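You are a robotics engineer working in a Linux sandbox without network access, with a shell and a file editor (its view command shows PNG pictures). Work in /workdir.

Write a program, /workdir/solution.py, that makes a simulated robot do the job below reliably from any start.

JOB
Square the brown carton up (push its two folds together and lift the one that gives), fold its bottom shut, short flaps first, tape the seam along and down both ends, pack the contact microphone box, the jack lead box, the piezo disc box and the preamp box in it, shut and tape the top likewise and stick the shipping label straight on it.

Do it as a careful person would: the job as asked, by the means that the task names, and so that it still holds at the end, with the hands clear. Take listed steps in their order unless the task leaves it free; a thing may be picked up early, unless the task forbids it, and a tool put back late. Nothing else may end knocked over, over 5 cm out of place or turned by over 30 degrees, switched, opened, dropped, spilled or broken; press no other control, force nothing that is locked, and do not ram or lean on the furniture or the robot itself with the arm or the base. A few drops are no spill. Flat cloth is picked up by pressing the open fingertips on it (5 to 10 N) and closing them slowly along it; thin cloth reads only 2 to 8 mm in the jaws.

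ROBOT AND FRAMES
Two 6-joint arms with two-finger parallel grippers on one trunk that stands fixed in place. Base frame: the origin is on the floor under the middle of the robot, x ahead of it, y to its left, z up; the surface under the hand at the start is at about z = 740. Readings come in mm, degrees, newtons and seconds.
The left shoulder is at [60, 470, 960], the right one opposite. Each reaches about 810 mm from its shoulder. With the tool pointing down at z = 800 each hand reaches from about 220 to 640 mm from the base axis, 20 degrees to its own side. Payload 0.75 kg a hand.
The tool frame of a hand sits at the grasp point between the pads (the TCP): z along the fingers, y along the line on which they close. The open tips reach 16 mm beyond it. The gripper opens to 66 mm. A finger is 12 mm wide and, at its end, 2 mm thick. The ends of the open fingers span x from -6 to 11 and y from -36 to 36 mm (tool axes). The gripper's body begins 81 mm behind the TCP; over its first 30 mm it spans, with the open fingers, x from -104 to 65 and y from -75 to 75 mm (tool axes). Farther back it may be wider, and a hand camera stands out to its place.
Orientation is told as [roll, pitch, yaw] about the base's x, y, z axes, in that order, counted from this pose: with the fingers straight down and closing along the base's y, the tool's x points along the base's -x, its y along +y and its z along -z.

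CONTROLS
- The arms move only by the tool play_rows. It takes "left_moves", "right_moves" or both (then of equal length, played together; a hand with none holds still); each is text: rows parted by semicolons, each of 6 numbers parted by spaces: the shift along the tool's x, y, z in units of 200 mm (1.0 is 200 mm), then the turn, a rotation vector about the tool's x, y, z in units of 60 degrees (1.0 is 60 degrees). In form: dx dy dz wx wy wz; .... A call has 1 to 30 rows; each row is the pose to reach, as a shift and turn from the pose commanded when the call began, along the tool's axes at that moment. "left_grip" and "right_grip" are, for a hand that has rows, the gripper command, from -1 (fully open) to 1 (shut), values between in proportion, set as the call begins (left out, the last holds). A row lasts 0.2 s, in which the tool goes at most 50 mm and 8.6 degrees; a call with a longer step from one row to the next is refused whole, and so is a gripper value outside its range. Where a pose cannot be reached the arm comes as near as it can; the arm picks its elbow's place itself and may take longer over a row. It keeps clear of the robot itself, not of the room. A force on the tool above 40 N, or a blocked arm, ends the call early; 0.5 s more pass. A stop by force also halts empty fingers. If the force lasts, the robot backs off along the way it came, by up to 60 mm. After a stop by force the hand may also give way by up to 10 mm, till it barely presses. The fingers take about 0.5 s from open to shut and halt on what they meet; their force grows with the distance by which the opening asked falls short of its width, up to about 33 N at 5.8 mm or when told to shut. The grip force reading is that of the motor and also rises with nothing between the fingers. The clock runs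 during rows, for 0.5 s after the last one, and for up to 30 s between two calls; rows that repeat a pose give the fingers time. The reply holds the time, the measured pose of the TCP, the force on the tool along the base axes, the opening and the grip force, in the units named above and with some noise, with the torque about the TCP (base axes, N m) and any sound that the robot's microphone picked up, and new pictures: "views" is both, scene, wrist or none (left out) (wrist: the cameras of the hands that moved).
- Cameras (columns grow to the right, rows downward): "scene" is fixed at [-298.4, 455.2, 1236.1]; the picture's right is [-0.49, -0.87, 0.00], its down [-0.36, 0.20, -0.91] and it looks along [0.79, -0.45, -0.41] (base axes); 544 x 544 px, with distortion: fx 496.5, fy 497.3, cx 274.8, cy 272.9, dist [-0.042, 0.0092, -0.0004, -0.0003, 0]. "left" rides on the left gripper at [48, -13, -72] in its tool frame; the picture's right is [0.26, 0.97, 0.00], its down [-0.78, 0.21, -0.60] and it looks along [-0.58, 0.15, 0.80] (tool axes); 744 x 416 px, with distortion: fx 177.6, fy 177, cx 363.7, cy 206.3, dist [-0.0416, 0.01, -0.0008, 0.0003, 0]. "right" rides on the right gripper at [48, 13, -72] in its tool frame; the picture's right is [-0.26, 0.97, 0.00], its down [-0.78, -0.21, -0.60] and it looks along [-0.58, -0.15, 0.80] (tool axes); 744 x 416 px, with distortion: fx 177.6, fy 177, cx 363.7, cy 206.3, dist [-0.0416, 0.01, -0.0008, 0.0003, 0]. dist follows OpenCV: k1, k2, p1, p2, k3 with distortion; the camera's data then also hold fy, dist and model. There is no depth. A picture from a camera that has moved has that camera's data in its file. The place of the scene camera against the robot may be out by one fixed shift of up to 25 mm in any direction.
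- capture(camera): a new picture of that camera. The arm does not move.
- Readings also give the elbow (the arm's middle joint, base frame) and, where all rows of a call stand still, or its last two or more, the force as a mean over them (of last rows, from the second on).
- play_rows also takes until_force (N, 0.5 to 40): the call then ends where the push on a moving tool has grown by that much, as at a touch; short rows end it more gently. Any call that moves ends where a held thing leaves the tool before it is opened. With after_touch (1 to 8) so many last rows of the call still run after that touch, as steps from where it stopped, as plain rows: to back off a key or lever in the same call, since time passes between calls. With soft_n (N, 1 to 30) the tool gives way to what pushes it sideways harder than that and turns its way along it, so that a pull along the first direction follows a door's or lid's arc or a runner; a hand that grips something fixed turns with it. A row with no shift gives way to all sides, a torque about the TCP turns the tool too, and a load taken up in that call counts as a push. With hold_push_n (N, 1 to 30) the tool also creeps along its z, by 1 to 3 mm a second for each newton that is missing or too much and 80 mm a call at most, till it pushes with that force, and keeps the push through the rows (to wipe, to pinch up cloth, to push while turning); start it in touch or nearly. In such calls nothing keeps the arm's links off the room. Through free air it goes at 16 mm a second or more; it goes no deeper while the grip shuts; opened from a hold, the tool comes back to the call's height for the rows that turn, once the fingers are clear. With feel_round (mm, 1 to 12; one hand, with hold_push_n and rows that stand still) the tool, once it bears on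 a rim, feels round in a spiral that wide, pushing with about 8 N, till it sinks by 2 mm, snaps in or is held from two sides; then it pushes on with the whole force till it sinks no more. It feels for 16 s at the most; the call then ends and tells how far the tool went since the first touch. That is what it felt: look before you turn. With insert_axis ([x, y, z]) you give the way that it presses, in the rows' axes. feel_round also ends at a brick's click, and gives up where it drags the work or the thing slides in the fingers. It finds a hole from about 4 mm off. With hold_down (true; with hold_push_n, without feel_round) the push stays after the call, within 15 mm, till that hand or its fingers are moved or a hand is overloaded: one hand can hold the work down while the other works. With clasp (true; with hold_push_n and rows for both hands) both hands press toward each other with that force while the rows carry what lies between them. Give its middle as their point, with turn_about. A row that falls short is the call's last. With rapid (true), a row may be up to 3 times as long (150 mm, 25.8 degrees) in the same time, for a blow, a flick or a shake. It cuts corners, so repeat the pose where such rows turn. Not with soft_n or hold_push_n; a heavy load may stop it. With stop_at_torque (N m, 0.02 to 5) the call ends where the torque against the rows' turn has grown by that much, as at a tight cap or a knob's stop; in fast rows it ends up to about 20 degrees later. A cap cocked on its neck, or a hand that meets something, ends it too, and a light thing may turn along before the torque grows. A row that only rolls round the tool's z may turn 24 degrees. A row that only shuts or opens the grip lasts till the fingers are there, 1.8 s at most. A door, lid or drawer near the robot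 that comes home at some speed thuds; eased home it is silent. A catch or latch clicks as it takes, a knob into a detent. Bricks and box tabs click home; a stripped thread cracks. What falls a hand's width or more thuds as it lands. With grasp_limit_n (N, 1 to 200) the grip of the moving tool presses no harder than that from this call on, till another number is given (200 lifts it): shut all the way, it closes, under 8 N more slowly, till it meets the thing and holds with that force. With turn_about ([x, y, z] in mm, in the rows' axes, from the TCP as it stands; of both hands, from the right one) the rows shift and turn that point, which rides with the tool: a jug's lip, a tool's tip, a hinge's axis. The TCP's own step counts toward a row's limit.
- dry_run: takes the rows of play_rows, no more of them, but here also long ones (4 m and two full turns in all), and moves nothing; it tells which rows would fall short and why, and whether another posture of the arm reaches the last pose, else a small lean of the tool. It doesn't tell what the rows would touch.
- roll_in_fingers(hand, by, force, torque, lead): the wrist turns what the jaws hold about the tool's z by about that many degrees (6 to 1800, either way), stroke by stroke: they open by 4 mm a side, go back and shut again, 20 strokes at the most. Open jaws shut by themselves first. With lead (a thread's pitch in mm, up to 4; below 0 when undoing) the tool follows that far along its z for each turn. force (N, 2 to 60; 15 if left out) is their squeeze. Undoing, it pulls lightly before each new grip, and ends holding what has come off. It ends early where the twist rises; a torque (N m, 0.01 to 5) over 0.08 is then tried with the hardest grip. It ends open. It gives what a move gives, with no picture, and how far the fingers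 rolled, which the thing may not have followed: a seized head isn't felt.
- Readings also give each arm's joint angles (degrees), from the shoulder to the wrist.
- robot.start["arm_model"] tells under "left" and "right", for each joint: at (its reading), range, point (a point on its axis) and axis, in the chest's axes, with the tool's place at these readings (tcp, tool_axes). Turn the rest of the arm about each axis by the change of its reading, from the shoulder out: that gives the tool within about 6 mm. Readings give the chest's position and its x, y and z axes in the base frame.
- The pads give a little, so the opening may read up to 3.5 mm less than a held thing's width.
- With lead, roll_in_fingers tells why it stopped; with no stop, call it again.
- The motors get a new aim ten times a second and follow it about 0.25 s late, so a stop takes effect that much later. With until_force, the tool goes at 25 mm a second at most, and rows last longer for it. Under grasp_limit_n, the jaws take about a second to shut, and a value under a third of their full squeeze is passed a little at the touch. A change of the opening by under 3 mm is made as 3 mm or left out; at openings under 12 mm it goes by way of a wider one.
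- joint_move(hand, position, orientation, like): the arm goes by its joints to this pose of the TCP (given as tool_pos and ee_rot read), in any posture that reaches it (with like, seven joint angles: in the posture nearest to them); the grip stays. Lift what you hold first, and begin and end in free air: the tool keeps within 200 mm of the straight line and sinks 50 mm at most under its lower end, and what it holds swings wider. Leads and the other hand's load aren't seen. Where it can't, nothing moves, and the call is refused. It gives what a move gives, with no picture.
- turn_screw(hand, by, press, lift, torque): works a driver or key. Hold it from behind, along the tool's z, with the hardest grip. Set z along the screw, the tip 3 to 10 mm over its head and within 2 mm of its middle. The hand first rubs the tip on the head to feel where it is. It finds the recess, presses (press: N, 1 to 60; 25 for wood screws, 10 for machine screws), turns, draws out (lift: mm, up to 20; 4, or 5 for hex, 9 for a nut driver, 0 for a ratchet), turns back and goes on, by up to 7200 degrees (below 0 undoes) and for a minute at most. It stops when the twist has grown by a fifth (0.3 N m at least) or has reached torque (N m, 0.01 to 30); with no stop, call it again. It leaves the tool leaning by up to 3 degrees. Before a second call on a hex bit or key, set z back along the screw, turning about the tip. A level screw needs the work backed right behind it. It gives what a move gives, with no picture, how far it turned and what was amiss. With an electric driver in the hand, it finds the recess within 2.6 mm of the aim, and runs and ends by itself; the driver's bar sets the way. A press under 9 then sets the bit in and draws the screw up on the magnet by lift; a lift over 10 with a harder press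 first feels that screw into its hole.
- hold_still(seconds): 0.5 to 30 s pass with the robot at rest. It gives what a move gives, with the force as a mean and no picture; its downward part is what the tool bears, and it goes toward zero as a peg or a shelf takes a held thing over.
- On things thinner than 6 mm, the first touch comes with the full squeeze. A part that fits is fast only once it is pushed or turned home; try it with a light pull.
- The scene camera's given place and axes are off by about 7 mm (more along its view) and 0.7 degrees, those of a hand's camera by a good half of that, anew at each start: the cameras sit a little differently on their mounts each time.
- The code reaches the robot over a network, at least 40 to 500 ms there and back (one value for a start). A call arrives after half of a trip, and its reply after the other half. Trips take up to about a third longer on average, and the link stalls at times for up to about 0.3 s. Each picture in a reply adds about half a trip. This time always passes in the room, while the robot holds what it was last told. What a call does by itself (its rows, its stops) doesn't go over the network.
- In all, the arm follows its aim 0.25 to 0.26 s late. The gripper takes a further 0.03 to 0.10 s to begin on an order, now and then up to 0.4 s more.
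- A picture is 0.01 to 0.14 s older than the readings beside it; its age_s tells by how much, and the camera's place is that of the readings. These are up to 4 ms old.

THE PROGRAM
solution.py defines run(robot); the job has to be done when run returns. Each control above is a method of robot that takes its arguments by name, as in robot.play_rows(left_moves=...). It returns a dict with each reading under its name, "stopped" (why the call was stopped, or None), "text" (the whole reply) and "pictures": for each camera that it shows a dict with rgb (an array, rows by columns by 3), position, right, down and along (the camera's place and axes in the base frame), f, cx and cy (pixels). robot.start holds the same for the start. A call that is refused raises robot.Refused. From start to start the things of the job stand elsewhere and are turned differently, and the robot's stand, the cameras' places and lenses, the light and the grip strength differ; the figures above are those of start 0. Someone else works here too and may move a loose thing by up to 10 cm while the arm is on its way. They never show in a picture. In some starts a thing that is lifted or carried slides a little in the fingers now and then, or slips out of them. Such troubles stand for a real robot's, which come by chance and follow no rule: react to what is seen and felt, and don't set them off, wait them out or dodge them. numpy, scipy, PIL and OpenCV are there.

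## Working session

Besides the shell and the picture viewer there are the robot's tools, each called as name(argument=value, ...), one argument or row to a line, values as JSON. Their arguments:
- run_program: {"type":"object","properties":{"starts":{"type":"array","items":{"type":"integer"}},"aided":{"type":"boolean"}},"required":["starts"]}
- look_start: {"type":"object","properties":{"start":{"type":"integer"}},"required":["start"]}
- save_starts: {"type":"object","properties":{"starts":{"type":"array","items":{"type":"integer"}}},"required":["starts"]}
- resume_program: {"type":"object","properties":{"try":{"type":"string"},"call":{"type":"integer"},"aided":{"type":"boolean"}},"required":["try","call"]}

Start 0 reads:
time_s: 0.0
left_tool_pos: [332.9, 253.0, 1039.5]
left_ee_rot: [0.6, 0.4, 0.0]
left_ft_force: [0.0, -0.1, 0.7]
left_wrist_torque: [0.02, 0.02, 0.01]
left_grip_width: 66.0
left_gripper_force: 0.2
left_joint angles: [38.6, -1.4, 0.0, 95.7, -0.1, 86.5, 38.5]
left_elbow: [101.0, 438.0, 1261.0]
right_tool_pos: [350.1, -35.3, 979.0]
right_ee_rot: [-0.7, 0.6, 0.4]
right_ft_force: [0.0, 0.2, 0.7]
right_wrist_torque: [-0.02, 0.01, -0.01]
right_grip_width: 66.0
right_gripper_force: 0.0
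right_joint angles: [56.2, 36.4, 0.0, 51.1, 0.1, 93.4, 55.8]
right_elbow: [186.1, -282.1, 1166.0]
chest position: [0.1, 0.1, 960.0]
chest axes: [[1.0, 0.0004, 0.0], [-0.0004, 1.0, 0.0], [0.0, 0.0, 1.0]]
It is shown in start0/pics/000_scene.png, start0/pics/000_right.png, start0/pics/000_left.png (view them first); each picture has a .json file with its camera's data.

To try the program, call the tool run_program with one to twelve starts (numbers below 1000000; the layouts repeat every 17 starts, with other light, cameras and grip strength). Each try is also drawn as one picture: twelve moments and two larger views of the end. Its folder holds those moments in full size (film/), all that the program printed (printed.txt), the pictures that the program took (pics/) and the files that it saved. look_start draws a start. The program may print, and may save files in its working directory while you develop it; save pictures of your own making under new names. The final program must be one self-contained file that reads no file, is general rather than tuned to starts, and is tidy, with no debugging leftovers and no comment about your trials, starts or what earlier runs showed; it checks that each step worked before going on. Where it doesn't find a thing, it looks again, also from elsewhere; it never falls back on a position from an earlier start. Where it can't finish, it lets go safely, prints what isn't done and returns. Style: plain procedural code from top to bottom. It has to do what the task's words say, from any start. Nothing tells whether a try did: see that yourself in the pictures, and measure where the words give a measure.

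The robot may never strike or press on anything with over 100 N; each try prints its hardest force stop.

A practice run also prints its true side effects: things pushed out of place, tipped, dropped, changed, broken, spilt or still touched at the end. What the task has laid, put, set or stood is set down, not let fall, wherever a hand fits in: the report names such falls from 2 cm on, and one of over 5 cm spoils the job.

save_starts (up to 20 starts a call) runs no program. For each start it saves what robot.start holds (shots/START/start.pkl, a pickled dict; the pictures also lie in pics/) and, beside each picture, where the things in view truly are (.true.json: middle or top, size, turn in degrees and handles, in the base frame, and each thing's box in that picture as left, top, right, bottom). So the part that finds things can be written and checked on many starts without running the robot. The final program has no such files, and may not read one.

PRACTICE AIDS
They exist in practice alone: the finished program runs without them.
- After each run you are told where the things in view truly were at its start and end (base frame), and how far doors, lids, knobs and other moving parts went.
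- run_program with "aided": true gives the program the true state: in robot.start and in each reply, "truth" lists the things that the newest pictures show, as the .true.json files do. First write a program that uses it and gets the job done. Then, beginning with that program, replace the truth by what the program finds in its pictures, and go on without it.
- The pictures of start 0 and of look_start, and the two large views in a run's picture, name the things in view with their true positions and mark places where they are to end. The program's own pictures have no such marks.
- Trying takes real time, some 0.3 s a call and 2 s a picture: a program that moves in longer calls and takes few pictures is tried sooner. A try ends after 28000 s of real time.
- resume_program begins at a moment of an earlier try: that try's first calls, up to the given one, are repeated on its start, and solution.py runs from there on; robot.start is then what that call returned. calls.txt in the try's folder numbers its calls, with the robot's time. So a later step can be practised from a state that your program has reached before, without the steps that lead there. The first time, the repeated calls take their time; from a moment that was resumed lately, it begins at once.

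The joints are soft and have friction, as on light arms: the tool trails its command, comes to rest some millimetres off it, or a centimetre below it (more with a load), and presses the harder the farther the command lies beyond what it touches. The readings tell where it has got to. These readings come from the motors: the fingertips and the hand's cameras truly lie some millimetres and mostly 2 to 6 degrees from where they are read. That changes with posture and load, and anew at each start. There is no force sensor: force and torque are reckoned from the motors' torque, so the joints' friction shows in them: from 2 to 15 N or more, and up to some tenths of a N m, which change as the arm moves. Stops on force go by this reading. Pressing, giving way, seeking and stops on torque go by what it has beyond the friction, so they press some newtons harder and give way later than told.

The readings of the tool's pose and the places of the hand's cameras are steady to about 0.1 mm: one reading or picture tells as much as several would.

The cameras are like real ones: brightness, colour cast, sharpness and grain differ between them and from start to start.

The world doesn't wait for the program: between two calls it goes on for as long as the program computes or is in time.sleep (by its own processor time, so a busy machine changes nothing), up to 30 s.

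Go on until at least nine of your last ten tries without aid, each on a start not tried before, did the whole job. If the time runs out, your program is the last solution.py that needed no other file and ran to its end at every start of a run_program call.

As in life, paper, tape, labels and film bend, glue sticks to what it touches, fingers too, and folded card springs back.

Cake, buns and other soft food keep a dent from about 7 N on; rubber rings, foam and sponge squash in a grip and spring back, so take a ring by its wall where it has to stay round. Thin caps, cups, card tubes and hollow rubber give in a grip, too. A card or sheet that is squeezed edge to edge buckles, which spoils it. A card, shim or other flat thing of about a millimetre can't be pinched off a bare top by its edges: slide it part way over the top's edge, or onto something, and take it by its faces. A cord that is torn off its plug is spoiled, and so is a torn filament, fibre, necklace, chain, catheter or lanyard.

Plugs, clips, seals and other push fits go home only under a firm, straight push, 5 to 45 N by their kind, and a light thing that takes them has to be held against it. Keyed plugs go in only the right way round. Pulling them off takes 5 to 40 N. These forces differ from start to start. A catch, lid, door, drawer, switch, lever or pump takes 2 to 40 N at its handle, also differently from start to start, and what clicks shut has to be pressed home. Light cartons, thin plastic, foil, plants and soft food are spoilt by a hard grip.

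```bash
cd /workdir && ls -laR . | head -50 && nproc && free -g && python3 -V && python3 -c "import numpy, scipy, cv2, PIL; print(numpy.__version__, scipy.__version__, cv2.__version__, PIL.__version__)"; pip list 2>/dev/null
```

```text
.:
total 16
drwxr-xr-x  4 agent agent 4096 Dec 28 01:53 .
drwxr-xr-x 22 root  root  4096 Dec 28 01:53 ..
drwxr-xr-x  2 agent agent 4096 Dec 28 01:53 pics
drwxr-xr-x  3 agent agent 4096 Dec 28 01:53 start0

./pics:
total 8
drwxr-xr-x 2 agent agent 4096 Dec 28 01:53 .
drwxr-xr-x 4 agent agent 4096 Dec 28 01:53 ..

./start0:
total 12
drwxr-xr-x 3 agent agent 4096 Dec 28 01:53 .
drwxr-xr-x 4 agent agent 4096 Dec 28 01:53 ..
drwxr-xr-x 2 agent agent 4096 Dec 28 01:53 pics

./start0/pics:
total 1264
drwxr-xr-x 2 agent agent   4096 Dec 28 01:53 .
drwxr-xr-x 3 agent agent   4096 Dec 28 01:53 ..
-rw-r--r-- 1 agent agent    272 Jan  1  1970 000_left.json
-rw-r--r-- 1 agent agent 388021 Jan  1  1970 000_left.png
-rw-r--r-- 1 agent agent    273 Jan  1  1970 000_right.json
-rw-r--r-- 1 agent agent 412982 Jan  1  1970 000_right.png
-rw-r--r-- 1 agent agent    277 Jan  1  1970 000_scene.json
-rw-r--r-- 1 agent agent 467612 Jan  1  1970 000_scene.png
2
               total        used        free      shared  buff/cache   available
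Mem:               3           0           3           0           0           3
Swap:              0           0           0
Python 3.13.15
2.3.5 1.16.1 4.12.0 12.3.0
```

View /workdir/start0/pics/000_scene.png

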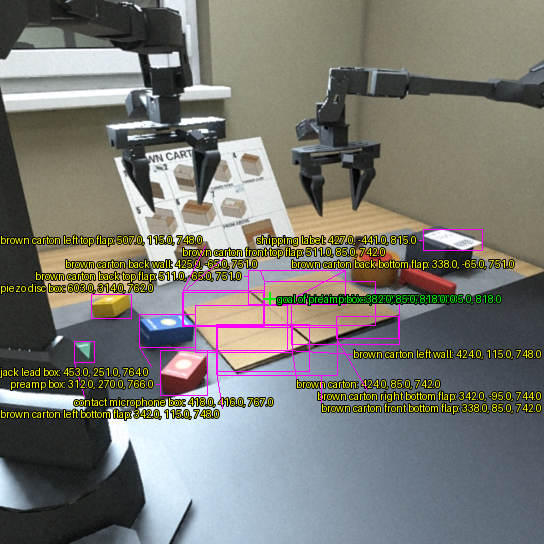

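View /workdir/start0/pics/000_right.png

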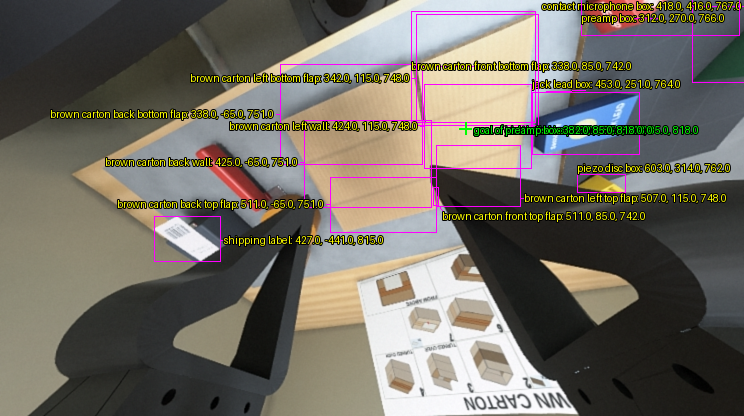

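View /workdir/start0/pics/000_left.png

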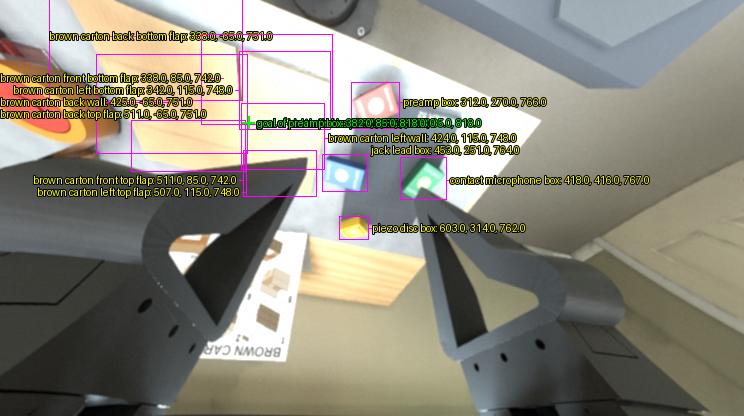

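save_starts(
  starts=[0,1,2,3,4,5,6,7,8,9,10,11,12,13,14,15,16],
)

```text
shots/0: start.pkl, pics/000_scene.true.json, pics/000_right.true.json, pics/000_left.true.json
shots/1: start.pkl, pics/000_scene.true.json, pics/000_right.true.json, pics/000_left.true.json
shots/2: start.pkl, pics/000_scene.true.json, pics/000_right.true.json, pics/000_left.true.json
shots/3: start.pkl, pics/000_scene.true.json, pics/000_right.true.json, pics/000_left.true.json
shots/4: start.pkl, pics/000_scene.true.json, pics/000_right.true.json, pics/000_left.true.json
shots/5: start.pkl, pics/000_scene.true.json, pics/000_right.true.json, pics/000_left.true.json
shots/6: start.pkl, pics/000_scene.true.json, pics/000_right.true.json, pics/000_left.true.json
shots/7: start.pkl, pics/000_scene.true.json, pics/000_right.true.json, pics/000_left.true.json
shots/8: start.pkl, pics/000_scene.true.json, pics/000_right.true.json, pics/000_left.true.json
shots/9: start.pkl, pics/000_scene.true.json, pics/000_right.true.json, pics/000_left.true.json
shots/10: start.pkl, pics/000_scene.true.json, pics/000_right.true.json, pics/000_left.true.json
shots/11: start.pkl, pics/000_scene.true.json, pics/000_right.true.json, pics/000_left.true.json
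shots/12: start.pkl, pics/000_scene.true.json, pics/000_right.true.json, pics/000_left.true.json
shots/13: start.pkl, pics/000_scene.true.json, pics/000_right.true.json, pics/000_left.true.json
shots/14: start.pkl, pics/000_scene.true.json, pics/000_right.true.json, pics/000_left.true.json
shots/15: start.pkl, pics/000_scene.true.json, pics/000_right.true.json, pics/000_left.true.json
shots/16: start.pkl, pics/000_scene.true.json, pics/000_right.true.json, pics/000_left.true.json
```

```bash
cd /workdir && cat start0/pics/*.json
```

```text
{"position": [285.2, 240.5, 1113.1], "right": [-0.2546, 0.967, 0.0117], "down": [0.7799, 0.1982, 0.5936], "along": [0.5717, 0.1602, -0.8047], "f": 177.6, "cx": 363.7, "cy": 206.3, "fy": 177.0, "dist": [-0.0416, 0.01, -0.0008, 0.0003, 0], "model": "radial", "age_s": 0.023}{"position": [302.8, -21.8, 1052.3], "right": [0.2497, 0.9682, -0.014], "down": [0.7824, -0.1932, 0.592], "along": [0.5705, -0.1589, -0.8058], "f": 177.6, "cx": 363.7, "cy": 206.3, "fy": 177.0, "dist": [-0.0416, 0.01, -0.0008, 0.0003, 0], "model": "radial", "age_s": 0.021}{"position": [-298.4, 455.2, 1236.1], "right": [-0.4946, -0.8691, 0.0], "down": [-0.3595, 0.2046, -0.9105], "along": [0.7913, -0.4503, -0.4136], "f": 496.5, "cx": 274.8, "cy": 272.9, "fy": 497.3, "dist": [-0.042, 0.0092, -0.0004, -0.0003, 0], "model": "radial", "age_s": 0.021}
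```

```bash
cd /workdir && ls -R shots/0; python3 -c "
import pickle, json
s=pickle.load(open('shots/0/start.pkl','rb'))
for k,v in s.items():
    if k=='pictures':
        for c,p in v.items():
            print(c,{a:(b if a!='rgb' else b.shape) for a,b in p.items()})
    else: print(k,':',v)
"; cat shots/0/pics/000_scene.true.json
```

```text
shots/0:
pics
start.pkl

shots/0/pics:
000_left.json
000_left.png
000_left.true.json
000_right.json
000_right.png
000_right.true.json
000_scene.json
000_scene.png
000_scene.true.json
stopped : None
text : time_s: 0.0
left_tool_pos: [332.9, 253.0, 1039.5]
left_ee_rot: [0.6, 0.4, 0.0]
left_ft_force: [0.0, -0.1, 0.7]
left_wrist_torque: [0.02, 0.02, 0.01]
left_grip_width: 66.0
left_gripper_force: 0.2
left_joint angles: [38.6, -1.4, 0.0, 95.7, -0.1, 86.5, 38.5]
left_elbow: [101.0, 438.0, 1261.0]
right_tool_pos: [350.1, -35.3, 979.0]
right_ee_rot: [-0.7, 0.6, 0.4]
right_ft_force: [0.0, 0.2, 0.7]
right_wrist_torque: [-0.02, 0.01, -0.01]
right_grip_width: 66.0
right_gripper_force: 0.0
right_joint angles: [56.2, 36.4, 0.0, 51.1, 0.1, 93.4, 55.8]
right_elbow: [186.1, -282.1, 1166.0]
chest position: [0.1, 0.1, 960.0]
chest axes: [[1.0, 0.0004, 0.0], [-0.0004, 1.0, 0.0], [0.0, 0.0, 1.0]]
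time_s : 0.0
left_tool_pos : [332.9, 253.0, 1039.5]
left_ee_rot : [0.6, 0.4, 0.0]
left_ft_force : [0.0, -0.1, 0.7]
left_wrist_torque : [0.02, 0.02, 0.01]
left_grip_width : 66.0
left_gripper_force : 0.2
left_joint angles : [38.6, -1.4, 0.0, 95.7, -0.1, 86.5, 38.5]
left_elbow : [101.0, 438.0, 1261.0]
right_tool_pos : [350.1, -35.3, 979.0]
right_ee_rot : [-0.7, 0.6, 0.4]
right_ft_force : [0.0, 0.2, 0.7]
right_wrist_torque : [-0.02, 0.01, -0.01]
right_grip_width : 66.0
right_gripper_force : 0.0
right_joint angles : [56.2, 36.4, 0.0, 51.1, 0.1, 93.4, 55.8]
right_elbow : [186.1, -282.1, 1166.0]
chest position : [0.1, 0.1, 960.0]
chest axes : [[1.0, 0.0004, 0.0], [-0.0004, 1.0, 0.0], [0.0, 0.0, 1.0]]
scene {'position': array([-298.4,  455.2, 1236.1]), 'right': array([-0.4946, -0.8691,  0.    ]), 'down': array([-0.3595,  0.2046, -0.9105]), 'along': array([ 0.7913, -0.4503, -0.4136]), 'f': 496.5, 'cx': 274.8, 'cy': 272.9, 'fy': 497.3, 'dist': array([-0.042 ,  0.0092, -0.0004, -0.0003,  0.    ]), 'model': 'radial', 'age_s': 0.021, 'rgb': (544, 544, 3)}
right {'position': array([ 302.8,  -21.8, 1052.3]), 'right': array([ 0.2497,  0.9682, -0.014 ]), 'down': array([ 0.7824, -0.1932,  0.592 ]), 'along': array([ 0.5705, -0.1589, -0.8058]), 'f': 177.6, 'cx': 363.7, 'cy': 206.3, 'fy': 177.0, 'dist': array([-0.0416,  0.01  , -0.0008,  0.0003,  0.    ]), 'model': 'radial', 'age_s': 0.021, 'rgb': (416, 744, 3)}
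left {'position': array([ 285.2,  240.5, 1113.1]), 'right': array([-0.2546,  0.967 ,  0.0117]), 'down': array([0.7799, 0.1982, 0.5936]), 'along': array([ 0.5717,  0.1602, -0.8047]), 'f': 177.6, 'cx': 363.7, 'cy': 206.3, 'fy': 177.0, 'dist': array([-0.0416,  0.01  , -0.0008,  0.0003,  0.    ]), 'model': 'radial', 'age_s': 0.023, 'rgb': (416, 744, 3)}
arm_model : {'left': {'at': [38.58, -1.41, 0.0, 95.66, -0.15, 86.48, 38.47], 'range': [[-175.0, 175.0], [-104.0, 70.0], [0.0, 0.0], [2.0, 178.0], [-175.0, 175.0], [-105.0, 126.0], [-175.0, 175.0]], 'point': [[60.0, 470.0, -48.0], [60.0, 470.0, 0.0], [60.0, 470.0, 0.0], [100.8, 437.5, 301.4], [256.7, 313.1, 286.6], [334.7, 250.9, 279.2], [333.8, 252.0, 174.4]], 'axis': [[0.0, 0.0, -1.0], [0.6236, 0.7818, 0.0], [0.0, 0.0, 0.0], [0.6236, 0.7818, 0.0], [-0.7796, 0.6219, 0.0741], [0.6237, 0.7817, 0.0025], [0.0084, -0.0099, 0.9999]], 'slides': [False, False, False, False, False, False, False], 'tcp': [333.1, 252.9, 79.4], 'tool_axes': [[-1.0, 0.0013, 0.0076], [0.0013, 1.0, 0.0099], [-0.0076, 0.0099, -0.9999]]}, 'right': {'at': [56.24, 36.44, 0.0, 51.13, 0.1, 93.37, 55.83], 'range': [[-175.0, 175.0], [-104.0, 70.0], [0.0, 0.0], [2.0, 178.0], [-175.0, 175.0], [-105.0, 126.0], [-175.0, 175.0]], 'point': [[60.0, -470.0, -48.1], [60.0, -470.0, 0.0], [60.0, -470.0, 0.0], [185.6, -282.0, 206.0], [296.7, -115.9, 214.4], [352.2, -32.8, 218.7], [351.1, -34.2, 114.0]], 'axis': [[0.0, 0.0, 1.0], [-0.8314, 0.5557, 0.0], [0.0, 0.0, 0.0], [-0.8314, 0.5557, 0.0], [0.5552, 0.8307, 0.0423], [-0.8314, 0.5556, 0.0018], [-0.0106, -0.0127, -0.9999]], 'slides': [False, False, False, False, False, False, False], 'tcp': [350.2, -35.4, 19.0], 'tool_axes': [[-0.9999, -0.0065, 0.0099], [-0.0066, 0.9999, -0.0126], [-0.0098, -0.0127, -0.9999]]}}
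{"time_s": 0.0, "things": [{"name": "brown carton", "centre": [424.0, 85.0, 742.0], "size": [210.0, 96.0, 4.0], "yaw": -90.0, "tilt": 0, "foot_top_z": [740.0, 743.0], "box": [195, 325, 292, 352]}, {"name": "contact microphone box", "centre": [418.0, 416.0, 767.0], "size": [52.0, 78.0, 36.0], "yaw": 76.0, "tilt": 0, "foot_top_z": [749.0, 785.0], "box": [74, 341, 94, 362]}, {"name": "brown carton inside", "top": [382.0, 85.0, 818.0], "size": [198.0, 138.0], "yaw": -90.0}, {"name": "jack lead box", "centre": [453.0, 251.0, 764.0], "size": [50.0, 84.0, 32.0], "yaw": -176.0, "tilt": 11, "foot_top_z": [740.0, 788.0], "box": [139, 314, 195, 347]}, {"name": "piezo disc box", "centre": [603.0, 314.0, 762.0], "size": [48.0, 62.0, 28.0], "yaw": 47.0, "tilt": 13, "foot_top_z": [740.0, 784.0], "box": [91, 294, 131, 318]}, {"name": "preamp box", "centre": [312.0, 270.0, 766.0], "size": [46.0, 66.0, 34.0], "yaw": 41.0, "tilt": 0, "foot_top_z": [749.0, 783.0], "box": [160, 350, 207, 395]}, {"name": "shipping label", "centre": [427.0, -441.0, 815.0], "size": [76.0, 114.0, 0.0], "yaw": -84.0, "tilt": 0, "foot_top_z": [814.0, 816.0], "box": [423, 229, 482, 250]}, {"name": "brown carton back bottom flap", "centre": [338.0, -65.0, 751.0], "handles": [[308.0, -99.0, 751.0]], "moves": "turns", "axis": [0.0, -1.0, 0.0], "pivot": [376.0, -65.0, 751.0], "now": 0.0, "shut_open": [90.0, 0.0], "box": [291, 299, 399, 344]}, {"name": "brown carton back wall", "centre": [425.0, -65.0, 751.0], "moves": "turns", "axis": [-1.0, 0.0, 0.0], "pivot": [425.0, -170.0, 749.0], "now": 178.0, "shut_open": [90.0, 0.0], "box": [264, 281, 375, 325]}, {"name": "brown carton right bottom flap", "centre": [342.0, -95.0, 744.0], "handles": [[312.0, -71.0, 744.0]], "moves": "turns", "axis": [0.0, 1.0, -0.03], "pivot": [380.0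, -95.0, 744.0], "now": -0.0, "shut_open": [90.0, 0.0], "box": [336, 316, 398, 338]}, {"name": "brown carton front bottom flap", "centre": [338.0, 85.0, 742.0], "handles": [[308.0, 119.0, 742.0]], "moves": "turns", "axis": [0.0, 1.0, 0.0], "pivot": [376.0, 85.0, 742.0], "now": 0.0, "shut_open": [90.0, 0.0], "box": [217, 327, 337, 375]}, {"name": "brown carton left bottom flap", "centre": [342.0, 115.0, 748.0], "handles": [[312.0, 91.0, 749.0]], "moves": "turns", "axis": [0.0, -1.0, 0.03], "pivot": [380.0, 115.0, 748.0], "now": 0.0, "shut_open": [90.0, 0.0], "box": [216, 324, 309, 371]}, {"name": "brown carton back top flap", "centre": [511.0, -65.0, 751.0], "handles": [[541.0, -65.0, 751.0]], "moves": "turns", "axis": [0.0, 1.0, 0.0], "pivot": [473.0, -65.0, 751.0], "now": 0.0, "shut_open": [90.0, 0.0], "box": [248, 270, 345, 304]}, {"name": "brown carton left wall", "centre": [424.0, 115.0, 748.0], "moves": "turns", "axis": [-1.0, 0.0, 0.0], "pivot": [424.0, 40.0, 749.0], "now": 2.0, "shut_open": [90.0, 0.0], "box": [195, 305, 287, 350]}, {"name": "brown carton front top flap", "centre": [511.0, 85.0, 742.0], "handles": [[541.0, 85.0, 742.0]], "moves": "turns", "axis": [0.0, -1.0, 0.0], "pivot": [473.0, 85.0, 742.0], "now": 0.0, "shut_open": [90.0, 0.0], "box": [182, 292, 264, 326]}, {"name": "brown carton left top flap", "centre": [507.0, 115.0, 748.0], "handles": [[537.0, 115.0, 748.0]], "moves": "turns", "axis": [0.0, 1.0, -0.03], "pivot": [469.0, 115.0, 748.0], "now": 0.0, "shut_open": [90.0, 0.0], "box": [183, 290, 263, 325]}]}
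```

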